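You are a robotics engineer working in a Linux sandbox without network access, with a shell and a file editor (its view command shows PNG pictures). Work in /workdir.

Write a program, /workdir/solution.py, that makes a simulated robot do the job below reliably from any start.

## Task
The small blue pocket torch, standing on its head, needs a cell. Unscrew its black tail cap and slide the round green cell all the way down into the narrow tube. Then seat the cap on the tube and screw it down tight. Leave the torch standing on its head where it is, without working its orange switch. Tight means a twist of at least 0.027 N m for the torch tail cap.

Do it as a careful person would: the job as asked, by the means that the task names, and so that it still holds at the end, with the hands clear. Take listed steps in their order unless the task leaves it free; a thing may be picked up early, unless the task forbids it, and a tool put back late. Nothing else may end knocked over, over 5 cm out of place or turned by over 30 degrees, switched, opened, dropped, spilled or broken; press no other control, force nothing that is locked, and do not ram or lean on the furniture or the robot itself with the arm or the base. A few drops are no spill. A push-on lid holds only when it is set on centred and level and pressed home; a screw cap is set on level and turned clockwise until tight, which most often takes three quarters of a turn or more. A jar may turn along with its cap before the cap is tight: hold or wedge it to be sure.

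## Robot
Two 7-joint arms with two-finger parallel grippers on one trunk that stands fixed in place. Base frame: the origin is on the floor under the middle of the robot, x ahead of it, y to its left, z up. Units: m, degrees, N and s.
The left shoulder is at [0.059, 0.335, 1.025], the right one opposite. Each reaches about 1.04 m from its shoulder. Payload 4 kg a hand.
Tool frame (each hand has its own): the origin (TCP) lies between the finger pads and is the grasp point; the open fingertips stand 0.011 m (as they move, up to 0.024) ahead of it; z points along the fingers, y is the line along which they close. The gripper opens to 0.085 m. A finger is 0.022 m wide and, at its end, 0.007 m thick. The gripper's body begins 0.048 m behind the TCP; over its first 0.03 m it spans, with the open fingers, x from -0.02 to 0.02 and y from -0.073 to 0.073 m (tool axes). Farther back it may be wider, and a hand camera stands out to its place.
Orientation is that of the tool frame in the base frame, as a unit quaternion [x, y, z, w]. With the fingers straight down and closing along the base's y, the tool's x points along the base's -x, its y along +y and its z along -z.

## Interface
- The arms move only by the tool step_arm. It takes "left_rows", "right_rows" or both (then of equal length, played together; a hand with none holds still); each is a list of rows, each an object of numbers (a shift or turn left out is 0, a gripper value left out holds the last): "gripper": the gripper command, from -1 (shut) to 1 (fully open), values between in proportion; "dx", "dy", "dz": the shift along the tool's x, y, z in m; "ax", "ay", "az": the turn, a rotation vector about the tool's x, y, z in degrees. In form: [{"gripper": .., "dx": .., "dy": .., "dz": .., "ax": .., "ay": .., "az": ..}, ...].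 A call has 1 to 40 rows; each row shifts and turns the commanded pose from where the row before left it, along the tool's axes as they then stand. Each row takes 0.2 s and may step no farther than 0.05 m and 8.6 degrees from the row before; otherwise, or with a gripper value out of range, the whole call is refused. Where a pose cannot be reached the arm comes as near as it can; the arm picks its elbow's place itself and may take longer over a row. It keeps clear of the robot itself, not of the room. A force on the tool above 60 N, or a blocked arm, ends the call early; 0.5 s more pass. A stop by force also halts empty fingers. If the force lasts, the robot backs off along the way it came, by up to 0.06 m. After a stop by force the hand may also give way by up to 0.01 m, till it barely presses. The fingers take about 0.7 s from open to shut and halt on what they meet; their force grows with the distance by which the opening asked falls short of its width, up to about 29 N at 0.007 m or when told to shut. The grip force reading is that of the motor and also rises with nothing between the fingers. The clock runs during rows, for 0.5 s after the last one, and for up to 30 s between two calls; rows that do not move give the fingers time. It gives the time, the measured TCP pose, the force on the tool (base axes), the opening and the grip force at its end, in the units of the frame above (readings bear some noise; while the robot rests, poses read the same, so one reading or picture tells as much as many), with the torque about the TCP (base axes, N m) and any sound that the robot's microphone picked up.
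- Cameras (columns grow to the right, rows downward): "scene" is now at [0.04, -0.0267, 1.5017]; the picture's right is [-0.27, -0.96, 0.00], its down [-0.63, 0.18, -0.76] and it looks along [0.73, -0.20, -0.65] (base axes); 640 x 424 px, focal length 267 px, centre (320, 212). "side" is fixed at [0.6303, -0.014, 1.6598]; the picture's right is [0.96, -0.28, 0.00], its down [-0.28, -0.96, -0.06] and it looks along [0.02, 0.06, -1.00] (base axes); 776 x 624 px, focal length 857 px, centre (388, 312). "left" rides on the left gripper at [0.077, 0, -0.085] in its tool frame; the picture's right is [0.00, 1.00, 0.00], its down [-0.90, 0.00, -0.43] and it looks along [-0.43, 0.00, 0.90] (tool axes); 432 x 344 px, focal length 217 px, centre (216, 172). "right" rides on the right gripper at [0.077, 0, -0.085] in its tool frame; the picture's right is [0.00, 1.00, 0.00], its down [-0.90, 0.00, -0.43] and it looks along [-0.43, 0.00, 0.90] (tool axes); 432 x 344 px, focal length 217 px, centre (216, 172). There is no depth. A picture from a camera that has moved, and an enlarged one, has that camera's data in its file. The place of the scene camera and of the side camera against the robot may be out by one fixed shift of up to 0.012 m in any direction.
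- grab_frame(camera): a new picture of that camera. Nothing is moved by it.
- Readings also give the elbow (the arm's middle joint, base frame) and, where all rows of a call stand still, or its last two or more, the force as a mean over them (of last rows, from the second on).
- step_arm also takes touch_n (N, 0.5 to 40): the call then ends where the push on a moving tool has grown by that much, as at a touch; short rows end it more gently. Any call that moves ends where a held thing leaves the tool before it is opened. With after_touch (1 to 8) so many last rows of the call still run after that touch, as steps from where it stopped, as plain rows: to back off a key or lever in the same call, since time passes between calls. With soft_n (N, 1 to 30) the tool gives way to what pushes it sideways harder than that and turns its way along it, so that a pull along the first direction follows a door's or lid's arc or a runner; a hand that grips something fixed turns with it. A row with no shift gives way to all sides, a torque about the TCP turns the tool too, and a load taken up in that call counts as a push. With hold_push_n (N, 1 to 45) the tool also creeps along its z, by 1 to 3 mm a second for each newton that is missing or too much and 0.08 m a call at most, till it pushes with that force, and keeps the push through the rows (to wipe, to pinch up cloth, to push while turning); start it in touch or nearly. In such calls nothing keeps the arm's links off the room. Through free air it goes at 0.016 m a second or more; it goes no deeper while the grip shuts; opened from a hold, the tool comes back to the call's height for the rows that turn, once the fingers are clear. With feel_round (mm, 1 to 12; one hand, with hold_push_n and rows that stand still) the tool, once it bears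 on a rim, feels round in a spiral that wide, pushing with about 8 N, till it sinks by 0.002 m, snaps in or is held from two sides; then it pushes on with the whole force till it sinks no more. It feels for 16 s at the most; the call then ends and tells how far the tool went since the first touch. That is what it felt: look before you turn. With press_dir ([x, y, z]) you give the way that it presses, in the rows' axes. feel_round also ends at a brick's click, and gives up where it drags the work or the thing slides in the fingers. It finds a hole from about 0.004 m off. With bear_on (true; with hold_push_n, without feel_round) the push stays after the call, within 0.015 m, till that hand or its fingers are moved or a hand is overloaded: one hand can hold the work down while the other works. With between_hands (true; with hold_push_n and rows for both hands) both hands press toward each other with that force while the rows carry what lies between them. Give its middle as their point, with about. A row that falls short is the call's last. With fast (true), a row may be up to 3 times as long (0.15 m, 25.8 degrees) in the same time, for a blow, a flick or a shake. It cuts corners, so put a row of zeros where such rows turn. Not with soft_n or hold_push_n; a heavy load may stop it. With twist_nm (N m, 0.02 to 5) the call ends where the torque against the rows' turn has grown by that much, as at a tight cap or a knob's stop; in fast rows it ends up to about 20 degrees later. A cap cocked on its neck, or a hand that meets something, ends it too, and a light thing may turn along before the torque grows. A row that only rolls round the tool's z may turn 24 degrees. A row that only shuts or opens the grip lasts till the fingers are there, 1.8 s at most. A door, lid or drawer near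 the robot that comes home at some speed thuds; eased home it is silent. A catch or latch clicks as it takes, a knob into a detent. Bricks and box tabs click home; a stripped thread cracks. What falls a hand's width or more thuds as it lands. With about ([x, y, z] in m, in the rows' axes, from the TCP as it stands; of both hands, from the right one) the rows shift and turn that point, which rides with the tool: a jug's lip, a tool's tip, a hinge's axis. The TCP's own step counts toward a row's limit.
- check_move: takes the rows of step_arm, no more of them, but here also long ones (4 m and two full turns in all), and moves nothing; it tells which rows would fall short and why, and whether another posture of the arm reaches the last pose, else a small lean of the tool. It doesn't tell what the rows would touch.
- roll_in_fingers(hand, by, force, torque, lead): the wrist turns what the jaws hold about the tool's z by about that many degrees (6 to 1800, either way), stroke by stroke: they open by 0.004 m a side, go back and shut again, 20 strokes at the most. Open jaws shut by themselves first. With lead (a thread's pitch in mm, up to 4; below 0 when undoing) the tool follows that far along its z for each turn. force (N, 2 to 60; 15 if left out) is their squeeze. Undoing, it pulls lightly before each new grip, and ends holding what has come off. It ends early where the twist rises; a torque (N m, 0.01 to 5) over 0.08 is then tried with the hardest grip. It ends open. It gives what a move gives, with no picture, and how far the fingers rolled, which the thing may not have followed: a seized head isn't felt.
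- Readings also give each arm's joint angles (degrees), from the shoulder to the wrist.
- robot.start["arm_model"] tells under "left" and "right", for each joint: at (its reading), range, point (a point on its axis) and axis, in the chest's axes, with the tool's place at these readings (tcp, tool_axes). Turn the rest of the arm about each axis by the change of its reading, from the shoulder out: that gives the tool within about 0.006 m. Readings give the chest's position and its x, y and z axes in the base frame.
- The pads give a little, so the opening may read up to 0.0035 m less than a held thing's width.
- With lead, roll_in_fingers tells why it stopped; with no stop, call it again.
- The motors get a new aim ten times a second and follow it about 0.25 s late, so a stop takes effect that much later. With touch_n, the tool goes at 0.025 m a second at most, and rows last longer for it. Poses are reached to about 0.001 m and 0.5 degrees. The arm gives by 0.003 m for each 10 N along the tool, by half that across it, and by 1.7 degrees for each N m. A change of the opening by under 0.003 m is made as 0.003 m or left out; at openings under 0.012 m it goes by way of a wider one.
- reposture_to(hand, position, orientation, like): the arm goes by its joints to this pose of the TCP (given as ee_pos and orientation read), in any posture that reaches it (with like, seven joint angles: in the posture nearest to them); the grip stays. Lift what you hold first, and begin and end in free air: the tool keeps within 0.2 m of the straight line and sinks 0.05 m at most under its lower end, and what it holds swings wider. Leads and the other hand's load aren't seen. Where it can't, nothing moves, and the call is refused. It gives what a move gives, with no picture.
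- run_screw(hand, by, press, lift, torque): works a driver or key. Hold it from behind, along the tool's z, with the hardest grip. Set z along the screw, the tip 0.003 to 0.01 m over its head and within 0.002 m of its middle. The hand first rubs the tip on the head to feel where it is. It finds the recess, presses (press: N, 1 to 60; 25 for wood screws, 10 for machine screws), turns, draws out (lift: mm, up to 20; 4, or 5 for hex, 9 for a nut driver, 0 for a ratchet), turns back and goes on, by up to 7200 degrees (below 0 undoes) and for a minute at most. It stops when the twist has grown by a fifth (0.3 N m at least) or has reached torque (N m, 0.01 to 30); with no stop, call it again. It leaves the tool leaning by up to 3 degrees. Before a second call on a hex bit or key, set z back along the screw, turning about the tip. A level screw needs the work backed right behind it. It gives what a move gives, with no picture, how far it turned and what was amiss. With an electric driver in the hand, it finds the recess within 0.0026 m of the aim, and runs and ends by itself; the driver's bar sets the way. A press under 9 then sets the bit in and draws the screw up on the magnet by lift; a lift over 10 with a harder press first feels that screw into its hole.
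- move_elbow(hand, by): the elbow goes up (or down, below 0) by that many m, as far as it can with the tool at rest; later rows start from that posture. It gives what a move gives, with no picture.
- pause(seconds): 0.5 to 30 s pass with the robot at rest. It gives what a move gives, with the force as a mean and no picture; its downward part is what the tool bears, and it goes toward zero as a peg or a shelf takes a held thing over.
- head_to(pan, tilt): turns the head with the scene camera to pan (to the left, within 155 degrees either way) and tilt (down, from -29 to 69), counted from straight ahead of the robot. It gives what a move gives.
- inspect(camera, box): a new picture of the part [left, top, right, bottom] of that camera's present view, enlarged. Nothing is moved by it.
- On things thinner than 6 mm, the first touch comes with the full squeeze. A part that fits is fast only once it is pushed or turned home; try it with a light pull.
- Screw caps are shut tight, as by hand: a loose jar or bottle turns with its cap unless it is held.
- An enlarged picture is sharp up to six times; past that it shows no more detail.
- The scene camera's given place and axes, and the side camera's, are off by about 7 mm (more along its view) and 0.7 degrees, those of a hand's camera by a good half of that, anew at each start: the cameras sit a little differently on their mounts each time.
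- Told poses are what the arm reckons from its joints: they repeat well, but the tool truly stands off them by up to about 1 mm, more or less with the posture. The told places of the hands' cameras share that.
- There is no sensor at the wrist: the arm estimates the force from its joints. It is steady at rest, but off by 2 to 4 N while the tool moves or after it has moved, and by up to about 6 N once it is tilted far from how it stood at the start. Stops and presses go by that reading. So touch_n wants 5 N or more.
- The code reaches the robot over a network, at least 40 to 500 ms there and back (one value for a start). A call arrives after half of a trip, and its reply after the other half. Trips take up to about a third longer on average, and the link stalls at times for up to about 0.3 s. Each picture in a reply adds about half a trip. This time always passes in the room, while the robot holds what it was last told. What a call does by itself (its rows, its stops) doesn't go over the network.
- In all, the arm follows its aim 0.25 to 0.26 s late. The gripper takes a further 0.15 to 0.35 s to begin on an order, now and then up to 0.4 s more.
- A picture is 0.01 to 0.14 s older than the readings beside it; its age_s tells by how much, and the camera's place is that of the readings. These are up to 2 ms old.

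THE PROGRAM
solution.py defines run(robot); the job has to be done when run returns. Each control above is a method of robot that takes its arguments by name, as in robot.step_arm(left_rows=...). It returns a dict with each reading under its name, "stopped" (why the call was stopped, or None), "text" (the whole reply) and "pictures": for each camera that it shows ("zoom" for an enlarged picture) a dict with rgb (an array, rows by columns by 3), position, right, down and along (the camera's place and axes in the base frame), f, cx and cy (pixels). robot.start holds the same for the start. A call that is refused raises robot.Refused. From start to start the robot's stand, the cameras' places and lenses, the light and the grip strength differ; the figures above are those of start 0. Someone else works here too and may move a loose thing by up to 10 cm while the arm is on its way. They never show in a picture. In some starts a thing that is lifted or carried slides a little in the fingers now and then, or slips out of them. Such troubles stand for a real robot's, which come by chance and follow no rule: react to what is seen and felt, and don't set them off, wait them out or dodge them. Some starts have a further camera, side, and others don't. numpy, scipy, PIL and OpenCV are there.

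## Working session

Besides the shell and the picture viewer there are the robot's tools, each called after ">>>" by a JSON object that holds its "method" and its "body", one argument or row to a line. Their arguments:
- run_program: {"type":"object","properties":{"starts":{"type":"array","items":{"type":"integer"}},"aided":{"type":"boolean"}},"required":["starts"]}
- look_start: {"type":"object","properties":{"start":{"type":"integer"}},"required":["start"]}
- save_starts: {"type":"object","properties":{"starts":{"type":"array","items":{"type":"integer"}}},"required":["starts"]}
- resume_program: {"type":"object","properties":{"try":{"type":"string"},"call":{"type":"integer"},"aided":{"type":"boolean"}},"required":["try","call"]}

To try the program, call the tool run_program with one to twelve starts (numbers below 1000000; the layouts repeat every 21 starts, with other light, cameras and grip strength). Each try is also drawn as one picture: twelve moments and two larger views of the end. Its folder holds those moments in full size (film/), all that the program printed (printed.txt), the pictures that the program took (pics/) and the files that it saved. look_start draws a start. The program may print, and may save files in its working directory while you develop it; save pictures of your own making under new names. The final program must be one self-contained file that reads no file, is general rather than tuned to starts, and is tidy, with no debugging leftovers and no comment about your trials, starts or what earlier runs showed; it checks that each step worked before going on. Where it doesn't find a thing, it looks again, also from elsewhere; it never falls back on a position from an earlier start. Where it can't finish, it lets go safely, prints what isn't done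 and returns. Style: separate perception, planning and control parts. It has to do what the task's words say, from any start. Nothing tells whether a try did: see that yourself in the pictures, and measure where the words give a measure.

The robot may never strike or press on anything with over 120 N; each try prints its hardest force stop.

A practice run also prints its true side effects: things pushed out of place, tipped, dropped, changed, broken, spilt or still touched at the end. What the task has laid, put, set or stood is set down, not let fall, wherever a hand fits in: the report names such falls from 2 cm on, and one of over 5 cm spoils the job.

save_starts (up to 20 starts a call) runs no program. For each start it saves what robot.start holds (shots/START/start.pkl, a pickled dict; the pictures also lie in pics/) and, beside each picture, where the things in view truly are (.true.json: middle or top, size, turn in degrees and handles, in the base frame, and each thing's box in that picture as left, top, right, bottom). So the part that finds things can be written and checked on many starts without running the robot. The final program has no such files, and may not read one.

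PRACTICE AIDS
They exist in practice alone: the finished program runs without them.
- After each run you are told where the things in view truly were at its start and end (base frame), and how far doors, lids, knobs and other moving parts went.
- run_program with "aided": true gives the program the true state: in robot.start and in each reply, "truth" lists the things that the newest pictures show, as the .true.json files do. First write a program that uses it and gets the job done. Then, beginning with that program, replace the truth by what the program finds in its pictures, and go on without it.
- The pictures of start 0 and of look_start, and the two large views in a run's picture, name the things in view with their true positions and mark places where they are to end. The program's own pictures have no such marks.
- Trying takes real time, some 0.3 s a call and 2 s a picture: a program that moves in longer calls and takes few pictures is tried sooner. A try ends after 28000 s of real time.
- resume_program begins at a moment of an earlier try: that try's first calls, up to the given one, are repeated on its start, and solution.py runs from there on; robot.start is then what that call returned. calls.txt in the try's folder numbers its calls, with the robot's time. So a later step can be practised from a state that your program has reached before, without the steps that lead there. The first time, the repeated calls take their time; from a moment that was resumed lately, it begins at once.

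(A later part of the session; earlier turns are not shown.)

```bash
cd /workdir && sed -n 1230,1621p solution.py
```

```text
        views += product((self.right, self.left), [True], (0, -70, 70))
        for arm, alone, roll in views:
            spot = np.r_[(self.mouth if alone and not roll else self.lost_at[kind])[:2], self.bench]
            with suppress(NoWay):
                if alone:
                    self.make_way_for(arm)
                self.view_from(arm, spot, 0.3, roll)
                if self.pick_out(arm, kind, arm.look(spot, 0.11)) or self.pick_out(arm, kind, arm.look()):
                    return
        raise Setback(f"the {kind.name} wasn't found")

    def make_way_for(self, arm):
        if self.steadied:
            self.release_torch()
        other = self.left if arm is self.right else self.right
        if distance(other.frame.position, self.mouth) < 0.25:
            self.stand_back(other)

    def pick_up(self, arm, kind, grip):
        """Take a part off the bench, after a last look at it from just above the grip."""
        planned = self.loose[kind]
        self.failed.append(grip.frame)
        self.travel(arm, shifted(grip.frame, HOVER * UP), grip.opening)
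        if not self.study(arm, kind, planned.centre):
            raise Setback(f"the {kind.name} wasn't where it had been")
        seen = self.loose[kind]
        if distance(seen.centre, planned.centre) > 0.007 or angle_between(seen.axis, planned.axis) > 10:
            raise Setback(f"the {kind.name} lay otherwise than was thought")
        turn = swing(planned.axis, seen.axis)
        frame = Frame(seen.centre + turn @ (grip.frame.position - planned.centre), turn @ grip.frame.axes)
        arm.move([shifted(frame, 0.016 * UP)], step=0.02, settle=0)
        if arm.feel_to(frame) > 0.003:
            raise Setback(f"the fingers met something beside the {kind.name}")
        del self.loose[kind]
        arm.close_on(grip.width, kind.name)
        self.failed.pop()
        arm.kind, arm.held = kind, to_tool(arm.frame, from_tool(frame, grip.held))
        arm.move([shifted(arm.frame, LIFT * UP)], settle=0)

    def put_down(self, arm, frame):
        kind, opening = arm.kind, approach_opening(arm.opening)
        self.travel(arm, shifted(frame, LIFT * UP))
        arm.feel_to(shifted(frame, -0.001 * UP), 5.0)
        place = from_tool(arm.frame, arm.held)
        axis = np.sign(place.axis[2]) * UP if stands(place.axis) else heading(yaw_of(place.axis))
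        arm.open(opening)
        self.loose[kind] = resting(kind, place.centre, axis, self.bench)
        arm.move([shifted(arm.frame, HOVER * UP)], step=0.02)
        self.study(arm, kind, place.centre)

    def park(self, arm):
        """Set the part in a hand down on a bare spot."""
        space = self.workspace(arm)
        yaw, pitch = resting_angles(arm.frame.axes, arm.held, arm.side)
        grip = Grip(arm.frame, yaw, pitch, arm.opening, arm.opening, arm.held, 0.0)

        def passes(frame):
            stops = self.route(arm, shifted(frame, LIFT * UP))
            return stops and arm.can_pass(stops + [frame])

        placings = space.placings(arm.kind, [grip], space.free_spots(arm.kind, self.mouth))
        frames = (frame for _, frame in islice(placings, 0, None, 4))
        self.put_down(arm, first(frames, passes, f"park the {arm.kind.name}", 16))

    def can_carry(self, arm, kind, grip, goal):
        """Whether there is a way to a grip, and on from there with the part."""
        lifted, load = shifted(grip.frame, LIFT * UP), cylinder_points(grip.held, kind.length, kind.radius)
        there = self.route(arm, shifted(grip.frame, HOVER * UP), grip.opening)
        onward = there and self.workspace(arm, [kind]).route(lifted, goal, grip.width, load)
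        return onward and arm.can_pass(there + [grip.frame, lifted] + onward)

    def rearrange(self, kind):
        """Move or turn a part that can't go to the torch as it lies."""
        for arm, alone in ((self.right, False), (self.right, True), (self.left, True)):
            if alone:
                self.make_way_for(arm)
            self.untwist(arm)
            space, place = self.workspace(arm, [kind]), self.loose[kind]
            spots = [spot for spot in self.workspace(self.right, [kind]).free_spots(kind, self.mouth)
                     if effort(kind, place) > 0.5 or distance(spot[:2], place.centre[:2]) > 0.02]
            for grip, frame in islice(space.placings(kind, space.grips(kind, place), spots), 0, 80, 5):
                if self.can_carry(arm, kind, grip, shifted(frame, LIFT * UP)):
                    self.pick_up(arm, kind, grip)
                    self.put_down(arm, frame)
                    return
        raise NoWay(f"no way was found to take hold of the {kind.name}")

    def fetch(self, kind):
        """Take a part in the right hand; gives the tool's axes that stand it upright over the tube."""
        arm = self.right
        for _ in range(8):
            if kind not in self.loose:
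                self.search(kind)
            if not self.steadied:
                self.make_way_for(arm)
            self.untwist(arm)
            at_torch = self.workspace(arm, [kind, "torch"])
            plans = ((grip, frame) for grip in self.workspace(arm, [kind]).grips(kind, self.loose[kind])
                     for frame in islice(at_torch.deliveries(kind, grip, self.mouth), 0, 3, 2))
            plan = next(((grip, frame) for grip, frame in islice(plans, 6)
                         if self.can_carry(arm, kind, grip, shifted(frame, HOVER * UP))), None)
            if plan is None:
                self.rearrange(kind)
            elif not self.steadied:
                self.steady_torch()
            else:
                self.pick_up(arm, kind, plan[0])
                return plan[1].axes
        raise Setback(f"the {kind.name} couldn't be brought into a handy posture")

    def see_held(self, kind):
        """Measure the part in the right hand against the torch's mouth, with both hands' cameras."""
        arm, mouth = self.right, Place(self.mouth, UP)
        middle = (from_tool(arm.frame, arm.held).centre + self.mouth) / 2
        views = [hand.register(hand.look(middle, 0.034), mouth_edges, mouth) for hand in (arm, self.left)]
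        seen, match = find_held(views, kind, from_tool(arm.frame, arm.held), arm.frame)
        if match < 0.28:
            raise Setback(f"the {kind.name} couldn't be made out in the fingers")
        arm.held = to_tool(arm.frame, seen)
        return seen

    def bring_to_torch(self, kind, axes, target, offset, lean):
        """Carry the held part until it is seen to be upright, with its lower end at a point."""
        arm, half = self.right, kind.length / 2
        space, here = self.workspace(arm), from_tool(arm.frame, arm.held).centre
        upright = carrying(arm.held, np.r_[here[:2], self.bench + half + LIFT], axes)
        over = carrying(arm.held, target + (half + 0.008 * (kind is CELL)) * UP, axes)
        ways = [[upright, over]] * int(space.allows(upright, arm.opening, 0.012)) + [[over]]
        routes = (space.tour([arm.frame] + way, arm.opening, arm.load()) for way in ways)
        arm.move(first(routes, arm.can_pass, f"carry the {kind.name}"), step=0.025)
        for leeway in np.linspace(1.0, 1.75, 6):
            seen = self.see_held(kind)
            end = seen.centre - half * seen.axis
            if max(distance(end[:2], target[:2]) / offset, angle_between(seen.axis, UP) / lean) < leeway:
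                return
            axes, space = swing(seen.axis, UP) @ arm.frame.axes, self.workspace(arm, ["torch"])
            if not space.delivers(kind, arm.held, arm.opening, axes, self.mouth, short=0.2 * kind.length):
                raise Setback(f"the {kind.name} has slid too far in the fingers")
            arm.move([carrying(arm.held, target + half * UP, axes)], step=0.008)
        raise Setback(f"the {kind.name} couldn't be centred over the tube")

    # ----- the cap on its thread

    def reach_cap(self, undoing, shift=0.0):
        """Choose the strokes, and put the open right hand round the cap where they begin."""
        arm = self.right
        self.untwist(arm)

        def ends(stroke):
            yaws = (stroke.low, stroke.high) if undoing else (stroke.high, stroke.low)
            return [cap_pinch(self.mouth + shift, yaw, stroke.pitch) for yaw in yaws]

        def passes(stroke):
            return arm.can_pass([shifted(ends(stroke)[0], HOVER * UP)] + ends(stroke))

        self.stroke = first(self.workspace(arm, ["torch"]).strokes(self.mouth), passes, "turn the cap")
        start = ends(self.stroke)[0]
        self.travel(arm, shifted(start, 0.024 * UP), 0.04)
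        cap = Place(self.mouth + shift + CAP_HEIGHT / 2 * UP, UP)
        arm.register(arm.look(cap.centre, 0.03), cap_by_fingers_edges, cap)
        arm.move([shifted(start, 0.016 * UP)], settle=0)
        if arm.feel_to(start) > 0.003:
            raise Setback("the fingers met something beside the cap")

    def swing_cap(self, yaw):
        """Swing the right hand about the torch's axis, at the height that the cap has on its thread."""
        goal = cap_pinch(self.mouth + self.cap_lift(), yaw, self.stroke.pitch)
        self.right.move([goal], settle=0, pivot=(self.mouth - goal.position) @ goal.axes)

    def cap_lift(self):
        return np.clip(self.undone / 360, 0, 1) * THREAD_PITCH * UP

    def cap_comes_off(self):
        """Pull lightly on the gripped cap; if it stays on, the pull is eased again."""
        arms, held_at = (self.right, self.left), self.right.frame
        before = [arm.reading("ee_pos")[2] for arm in arms]
        self.right.move([shifted(held_at, 0.004 * UP)], step=0.002, settle=2)
        rise = [arm.reading("ee_pos")[2] - height for arm, height in zip(arms, before)]
        if rise[0] - rise[1] > 0.0027:
            return True
        self.right.move([held_at], settle=0)
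        return False

    def unscrew(self):
        """Turn the cap stroke by stroke until it lifts off, and keep it in the hand."""
        arm = self.right
        self.reach_cap(True, self.cap_lift())
        _, low, high = self.stroke
        for _ in range(900 // (high - low)):
            arm.close_on(2 * CAP_RADIUS, "cap")
            self.undone += high - low
            self.swing_cap(high)
            held = to_tool(arm.frame, Place(self.mouth + self.cap_lift() + CAP_HEIGHT / 2 * UP, UP))
            if self.undone > 250 and self.cap_comes_off():
                self.take_up_cap(held)
                return
            arm.open(0.034)
            self.swing_cap(low)
        raise Setback("the cap didn't come off")

    def take_up_cap(self, held):
        arm = self.right
        arm.kind, arm.held, self.capped = CAP, held, False
        if arm.feel_to(shifted(arm.frame, 0.012 * UP), 8.0) > 0.002:
            arm.kind, self.capped = None, True
            raise Setback("the cap still hung on the tube")

    def see_cap(self):
        """The cap on or about the mouth, as both hands' cameras see it, or None."""
        seen = Place(self.mouth + CAP_HEIGHT / 2 * UP + self.cap_lift(), UP)
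        views = [arm.look(seen.centre - 0.008 * UP, 0.034) for arm in (self.right, self.left)]
        for reach in (0.006, 0.003):
            seen, match = align(views, cap_edges, seen, ANYWHERE + turns(*np.eye(3)[:2]), reach)
        return seen if match > 0.35 else None

    def seat_cap(self):
        """Fetch the cap, and set it level on the mouth, coming down from the side to which the cell leans."""
        arm, axes = self.right, self.fetch(CAP)
        self.bring_to_torch(CAP, axes, self.mouth + 0.012 * UP - 0.026 * heading(PICK_YAW), 0.003, 4.0)
        lean = cell_lean(self.left.look(self.mouth, 0.022), self.mouth)
        seat = carrying(arm.held, self.mouth + (CAP_HEIGHT + THREAD_PITCH) / 2 * UP, arm.frame.axes)
        arm.move([shifted(seat, 1.6 * lean + 0.007 * UP)], step=0.01)
        if arm.feel_to(seat, 5.0) > 0.003:
            raise Setback("the cap caught above its seat")
        arm.open(0.04)
        self.capped, self.undone = True, 360.0
        arm.move([shifted(arm.frame, 0.024 * UP)], step=0.02)

    def cap_sits_true(self, cap, play):
        off = cap.centre - self.mouth - CAP_HEIGHT / 2 * UP
        return np.hypot(*off[:2]) < 0.003 and off[2] < play and angle_between(cap.axis, UP) < 9

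    def see_turn(self):
        """How the gripped cap is turned, and how much shows of the torch's switch."""
        top, switch = self.mouth + CAP_HEIGHT * UP, self.mouth + (SWITCH_HEIGHT - MOUTH_HEIGHT) * UP
        return (flute_wave(self.right.look(top, 0.02), top + self.cap_lift()),
                switch_area(self.left.look(switch, 0.02), switch))

    def tighten(self, low, high):
        """One stroke in steps of half a flute; tells whether the cap stayed behind or turned the torch."""
        wave, switch = self.see_turn()
        yaws, stayed = np.linspace(high, low, round((high - low) * CAP_FLUTES / 180) + 1), 0
        for before, yaw in zip(yaws, yaws[1:]):
            self.undone -= before - yaw
            self.swing_cap(yaw)
            last, (wave, area) = wave, self.see_turn()
            stayed = stayed + 1 if (wave * np.conj(last)).real > 0.002 else 0
            if (stayed >= 2 and self.undone < -10) or abs(area - switch) > 5:
                return True
        return False

    def screw_down(self):
        """Turn the cap until it is tight; the light grip slips at several times the twist asked for."""
        arm = self.right
        self.reach_cap(False, self.cap_lift())
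        _, low, high = self.stroke
        while self.undone > -400:
            arm.close_on(2 * CAP_RADIUS, "cap", lightly=True)
            if self.undone - (high - low) > 50:
                self.undone -= high - low
                self.swing_cap(low)
            elif self.tighten(low, high):
                self.undone = 0.0
                break
            arm.open(0.034)
            self.swing_cap(high)
        arm.open(0.04)
        arm.move([shifted(arm.frame, 0.024 * UP)], step=0.02)
        return self.undone == 0.0

    # ----- the steps

    def take_cap_off(self):
        """Unscrew and park the cap, and see that the tube is open."""
        self.steady_torch()
        if self.tube_state() == "covered":
            self.capped = True
            self.unscrew()
            self.park(self.right)
            if self.tube_state() == "covered":
                raise Setback("the tube is still covered")
        self.capped = False

    def put_cell_in(self):
        """Lower the cell into the tube as far as the fingers can go, and see that it slides home."""
        self.steady_torch()
        state = self.tube_state()
        if state == "loaded":
            return
        if state == "covered":
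            self.release_torch()
            raise Setback("something lies on the tube")
        arm = self.right
        self.bring_to_torch(CELL, self.fetch(CELL), self.mouth + 0.004 * UP, 0.0006, 2.0)
        tip = from_tool(arm.frame, arm.held).centre[2] - CELL_LENGTH / 2
        depth = min(hand_bottom(arm.frame, arm.opening) - self.mouth[2] - 0.0015,
                    tip - (self.mouth[2] + CELL_PROUD - CELL_LENGTH))
        if tip - depth + arm.feel_to(shifted(arm.frame, -depth * UP)) > self.mouth[2] - 0.015:
            raise Setback("the cell caught on the tube")
        arm.open(0.028)
        arm.move([shifted(arm.frame, HOVER * UP)], step=0.02)
        if self.tube_state() != "loaded":
            raise Setback("the cell didn't slide all the way down")

    def put_cap_on(self):
        """Seat the cap and screw it down; one that sits askew or stays high comes off again."""
        self.steady_torch()
        if self.tube_state() != "covered":
            self.capped = False
            self.seat_cap()
        else:
            self.undone = self.undone if self.capped else 360.0
            self.capped = True
            self.view_from(self.right, self.mouth, 0.17, 0)
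        cap = self.see_cap()
        if cap is None:
            self.release_torch()
            raise Setback("the cap isn't on the tube")
        if not self.cap_sits_true(cap, THREAD_PITCH + 0.0015):
            self.reach_cap(False, cap.centre - self.mouth - CAP_HEIGHT / 2 * UP)
            self.right.close_on(2 * CAP_RADIUS, "cap")
            self.take_up_cap(to_tool(self.right.frame, cap))
            raise Setback("the cap sat askew")
        tight = self.screw_down()
        cap = self.see_cap()
        if not (tight and cap and self.cap_sits_true(cap, 0.0012)):
            self.undone = 0.0
            self.unscrew()
            raise Setback("the cap didn't run down its thread")

    def clear_hands(self):
        self.stand_back(self.right)
        if self.steadied:
            self.release_torch()
        self.see_torch(self.left)
        self.stand_back(self.left)

    # ----- setbacks

    def withdraw(self, arm):
        """Open an empty hand, and take it away from whatever it is near."""
        arm.open(min(max(arm.opening, arm.reading("width") + 0.012, 0.035), FULL_OPENING))
        if self.mouth is not None and hand_bottom(arm.frame, arm.opening) < self.mouth[2] + 0.03:
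            level = attitude(arm.frame.axes, arm.side)[2] > 70
            arm.move([shifted(arm.frame, -0.05 * arm.frame.axes[:, 2] if level else HOVER * UP)], step=0.02)

    def recover(self):
        """After a setback, get each free hand up and empty, with nothing let fall."""
        for arm in (self.right,) if self.steadied else (self.right, self.left):
            if arm.kind:
                arm.move([shifted(arm.frame, 0.012 * UP)], step=0.01)
                self.park(arm)
            self.withdraw(arm)

    def let_go(self):
        """As a last resort, lower what a hand still holds straight down till it rests, and open."""
        for arm in (self.right, self.left):
            if arm.kind:
                arm.feel_to(shifted(arm.frame, (self.bench - hand_bottom(arm.frame, arm.opening)) * UP), 5.0)
                self.withdraw(arm)

    def attempt(self, step, tries):
        """Try a step, recovering after each setback; tells whether it was done in the end."""
        for _ in range(tries):
            if succeeds(step):
                return True
            succeeds(self.recover)
        return False


def succeeds(action):
    """Run an action; whatever goes wrong in it, the program lives on to let go safely."""
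    try:
        action()
    except Exception as trouble:
        print(f"Setback: {trouble}.")
        return False
    return True


def run(robot):
    job = Job(robot)
    steps = [("find the torch", job.survey, 4), ("take the cap off", job.take_cap_off, 6),
             ("put the cell in", job.put_cell_in, 14), ("screw the cap on", job.put_cap_on, 10)]
    missed = []
    for name, step, tries in steps:
        if missed or not job.attempt(step, tries):
            missed.append(name)
    job.attempt(job.let_go, 2)
    if job.mouth is not None and not job.attempt(job.clear_hands, 3):
        missed.append("clear the hands")
    print(f"Not done: {', '.join(missed)}." if missed else "The cell is in and the cap is tight.")
```

View /workdir/runs/035_start46/film.png

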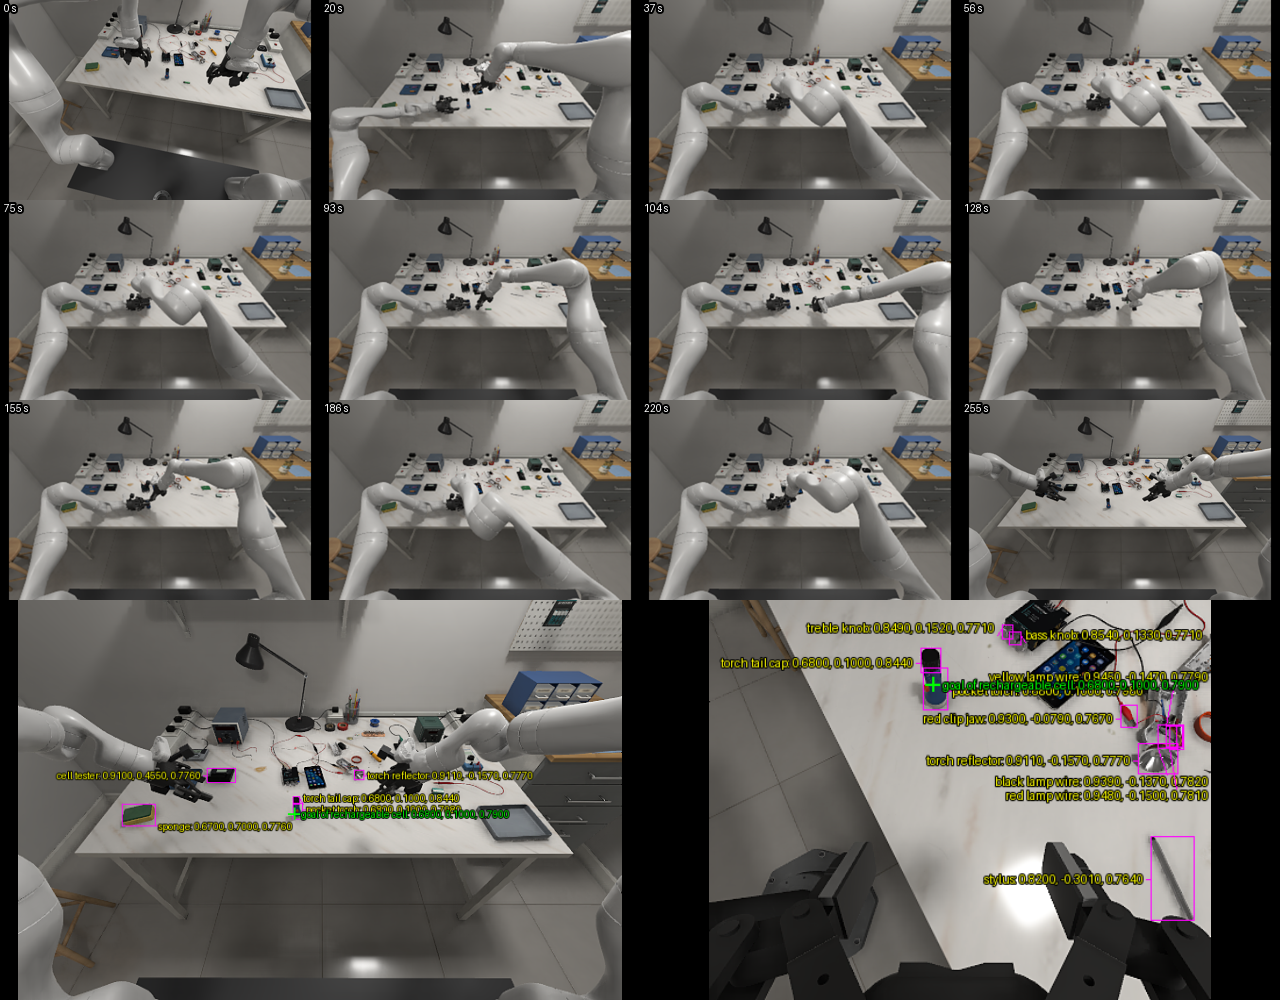

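```bash
cd /workdir && for s in 40 41 42 43 44 45 46 47 48 49; do echo "== $s"; cat runs/035_start$s/printed.txt; done; tail -45 runs/035_start46/calls.txt | cut -c1-220; ls dev; cat dev/hooks.py | head -80
```

```text
== 40
Setback: the cell wasn't where it had been.
The cell is in and the cap is tight.
== 41
Setback: the cell wasn't where it had been.
The cell is in and the cap is tight.
== 42
The cell is in and the cap is tight.
== 43
The cell is in and the cap is tight.
== 44
The cell is in and the cap is tight.
== 45
Setback: the cell wasn't where it had been.
The cell is in and the cap is tight.
== 46
Setback: the cell slipped out of the fingers.
The cell is in and the cap is tight.
== 47
The cell is in and the cap is tight.
== 48
The cell is in and the cap is tight.
== 49
The cell is in and the cap is tight.
139 210.8 s inspect
140 211.3 s inspect
141 212.8 s step_arm
142 213.2 s inspect
143 213.7 s inspect
144 215.1 s step_arm
145 215.5 s inspect
146 216.0 s inspect
147 217.5 s step_arm
148 217.9 s inspect
149 218.4 s inspect
150 219.9 s step_arm
151 220.2 s inspect
152 220.8 s inspect
153 222.3 s step_arm
154 222.7 s inspect
155 223.3 s inspect
156 224.8 s step_arm
157 225.2 s inspect
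158 225.8 s inspect
159 227.2 s step_arm
160 227.6 s inspect
161 228.1 s inspect
162 230.2 s step_arm
163 233.2 s step_arm
164 234.6 s step_arm
165 235.0 s inspect
166 235.5 s inspect
167 236.9 s step_arm
168 237.3 s inspect
169 237.9 s inspect
170 239.3 s step_arm
171 239.7 s inspect
172 240.2 s inspect
173 241.8 s step_arm
174 243.3 s step_arm
175 243.6 s inspect
176 244.1 s inspect
177 244.7 s check_move
178 247.4 s step_arm
179 249.1 s step_arm
180 251.0 s step_arm
181 251.4 s inspect
182 252.1 s check_move
183 254.7 s step_arm
base.py
base2.py
c1.py
c2.py
c3.py
c4.py
cal.pkl
candidate_035.py
chaos.py
d1.py
d2.py
d3.py
e.py
e1.py
e10.py
e2.py
e3.py
e4.py
e5.py
e6.py
e7.py
e8.py
e9.py
ed.py
ev1.py
ev2.py
ev3.py
fallback_026.py
hooks.py
kin.py
lg.sh
lib.py
mont.py
moved.py
plansim.py
plansim2.py
pp.py
ps_base.py
r1.py
res.py
s1.py
seat.py
sh2.py
show.py
show.sh
t.py
t1.py
t2.py
t3.py
t4.py
t5.py
t6.py
yaws.py


# ======== DEV HOOKS ========
import pickle as _pk, time as _time, functools as _ft, traceback as _tb
np.set_printoptions(precision=1,suppress=True,linewidth=200)
_S=dict(n=0,job=None,truth={},depth=0,views=[])
def _t(): return _S['job'].link.latest['time']
def _note(reply):
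    for t in reply.get('truth') or []:
        if not (t['name']=='rechargeable cell' and t['centre'][1]>0.45): _S['truth'][t['name']]=t
def _tr(name):
    t=_S['truth'].get(name); return t and f"{np.array(t['centre'])*1000} y{t.get('yaw')} t{t.get('tilt')}"
def _fmt(v):
    if isinstance(v,Place): return f"{v.centre*1000} ax(y{yaw_of(v.axis):.0f} t{angle_between(v.axis,UP):.1f})"
    if isinstance(v,Frame): return f"F{v.position*1000} {attitude(v.axes,-1)+[30,30,0]}"
    if isinstance(v,Grip): return f"G(y{v.yaw:.0f} p{v.pitch} w{v.width} c{v.cost:.2f})"
    if isinstance(v,Kind): return v.name
    if isinstance(v,Arm): return v.name
    if isinstance(v,np.ndarray): return str(v*1000) if v.ndim==1 else '[..]'
    if isinstance(v,float): return f"{v:.4g}"
    if callable(v): return ''
    if isinstance(v,View): return f"v{v.n}"
    return str(v)[:40]
_vi=View.__init__
def _vinit(s,picture,origin=None,axes=None):
    _vi(s,picture,origin,axes); _S['n']+=1; s.n=_S['n']
    _pk.dump(dict(pic={k:v for k,v in picture.items() if k!='rgb'},png=cv2.imencode('.png',np.asarray(picture['rgb']))[1],origin=s.origin,axes=s.axes,truth=dict(_S['truth']),
        mouth=_S['job'] and _S['job'].mouth,arms=_S['job'] and {a.name:(tuple(a.frame),a.opening,a.held and tuple(a.held)) for a in (_S['job'].left,_S['job'].right)}),open(f'v{s.n:03d}.pkl','wb'))
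View.__init__=_vinit
_al=align
def align(views,edges_of,place,freedom,reach=0.003):
    out=_al(views,edges_of,place,freedom,reach); _S['last']=out
    _S['views'].append(([v.n for v in views],[v.origin for v in views],edges_of.__name__,tuple(out[0]),out[1],_S.get('fn')))
    return out
def _wrap(cls,name,extra=None):
    f=getattr(cls,name)
    def g(s,*a,**k):
        t0=_time.process_time(); _S['depth']+=1; old=_S.get('fn'); _S['fn']=name; r='EXC'
        try:
            r=f(s,*a,**k); return r
        finally:
            _S['depth']-=1; _S['fn']=old
            print(f"{_t():6.1f} {' '*_S['depth']}{name}({' '.join(map(_fmt,a))}) -> {_fmt(r)} {extra(s,*a) if extra and not (isinstance(r,str) and r=='EXC') else ''} v{_S['n']} cpu{_time.process_time()-t0:.1f}")
    setattr(cls,name,g)
_N={'cap':'torch tail cap','cell':'rechargeable cell'}
_q=lambda: f"q{_S['last'][1]:.2f}"
_wrap(Job,'search_torch'); _wrap(Job,'see_torch',lambda s,a:f"{s.mouth*1000} {_q()} T {_tr('pocket torch')}")
_wrap(Job,'study',lambda s,a,k,n:f"{_fmt(s.loose.get(k))} T {_tr(_N[k.name])}")
_wrap(Job,'see_held',lambda s,k:f"{_q()} off {(from_tool(s.right.frame,s.right.held).centre-s.mouth)*1000} T {_tr(_N[k.name])}")
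_wrap(Job,'see_cap',lambda s:f"{_q()} off {(_S['last'][0].centre-s.mouth)*1000} T {_tr(_N['cap'])}")
_st=Job.see_turn
def _see_turn(s):
    w,a=_st(s); print(f"{_t():6.1f}   turn undone {s.undone:.0f} ph {np.degrees(np.angle(w))/20:.1f}/{abs(w):.2f} area {a:.1f} w {s.right.reading('width')} tq {s.right.reading('wrist_torque')[2]} {s.left.reading('wrist_torque')[2]} T {_S['truth'].get('pocket torch',{}).get('yaw')} cap {_S['truth'].get(_N['cap'],{}).get('yaw')} v{_S['n']}"); return w,a
Job.see_turn=_see_turn
_J=lambda a:np.round(a.reading('joint angles')[2:]).astype(int).tolist()
_el=lambda s,*a:f"el {s.left.reading('elbow')[2]:.2f} {s.right.reading('elbow')[2]:.2f} R{_J(s.right)}"+('' if s.steadied else f" L{_J(s.left)}")
for _n in ('survey','view_from','unscrew','bring_to_torch','screw_down','pick_up','put_down','clear_hands'): _wrap(Job,_n,_el)
_wrap(Job,'tube_state',lambda s:_q()+f" {(_S['last'][0].centre-s.mouth)*1000}")
for _n in ('search','rearrange','cap_comes_off','release_torch'): _wrap(Job,_n)
_wrap(Job,'reach_cap',lambda s,*a:str(s.stroke)); _wrap(Arm,'feel_to')
for _n in ('hollow_look',):
    def _mk(f):
        def g(*a):
            r=f(*a); print(f"         {f.__name__} v{a[0].n} {r:.3f}"); return r
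        return g
    globals()[_n]=_mk(globals()[_n])
_ji=Job.__init__
def _jinit(s,robot): _S['job']=None; _ji(s,robot); _S['job']=s
Job.__init__=_jinit
class _Robot:
    def __init__(s,r): s._r=r; s.start=r.start; s.Refused=r.Refused; _note(r.start)
    def __getattr__(s,n):
        def g(**k):
            r=getattr(s._r,n)(**k); _note(r)
            if n=='check_move' and 'every row' not in r['text']: print('        check_move:',r['text'][:150].replace('\n',' '))
            if r.get('stopped') and 'as much as' not in r['stopped']: print('        stopped:',r['stopped'][:110])
            for l in r['text'].split('\n'):
                if 'sound' in l or 'heard' in l: print('        ',l[:100])
            return r
        return g
```

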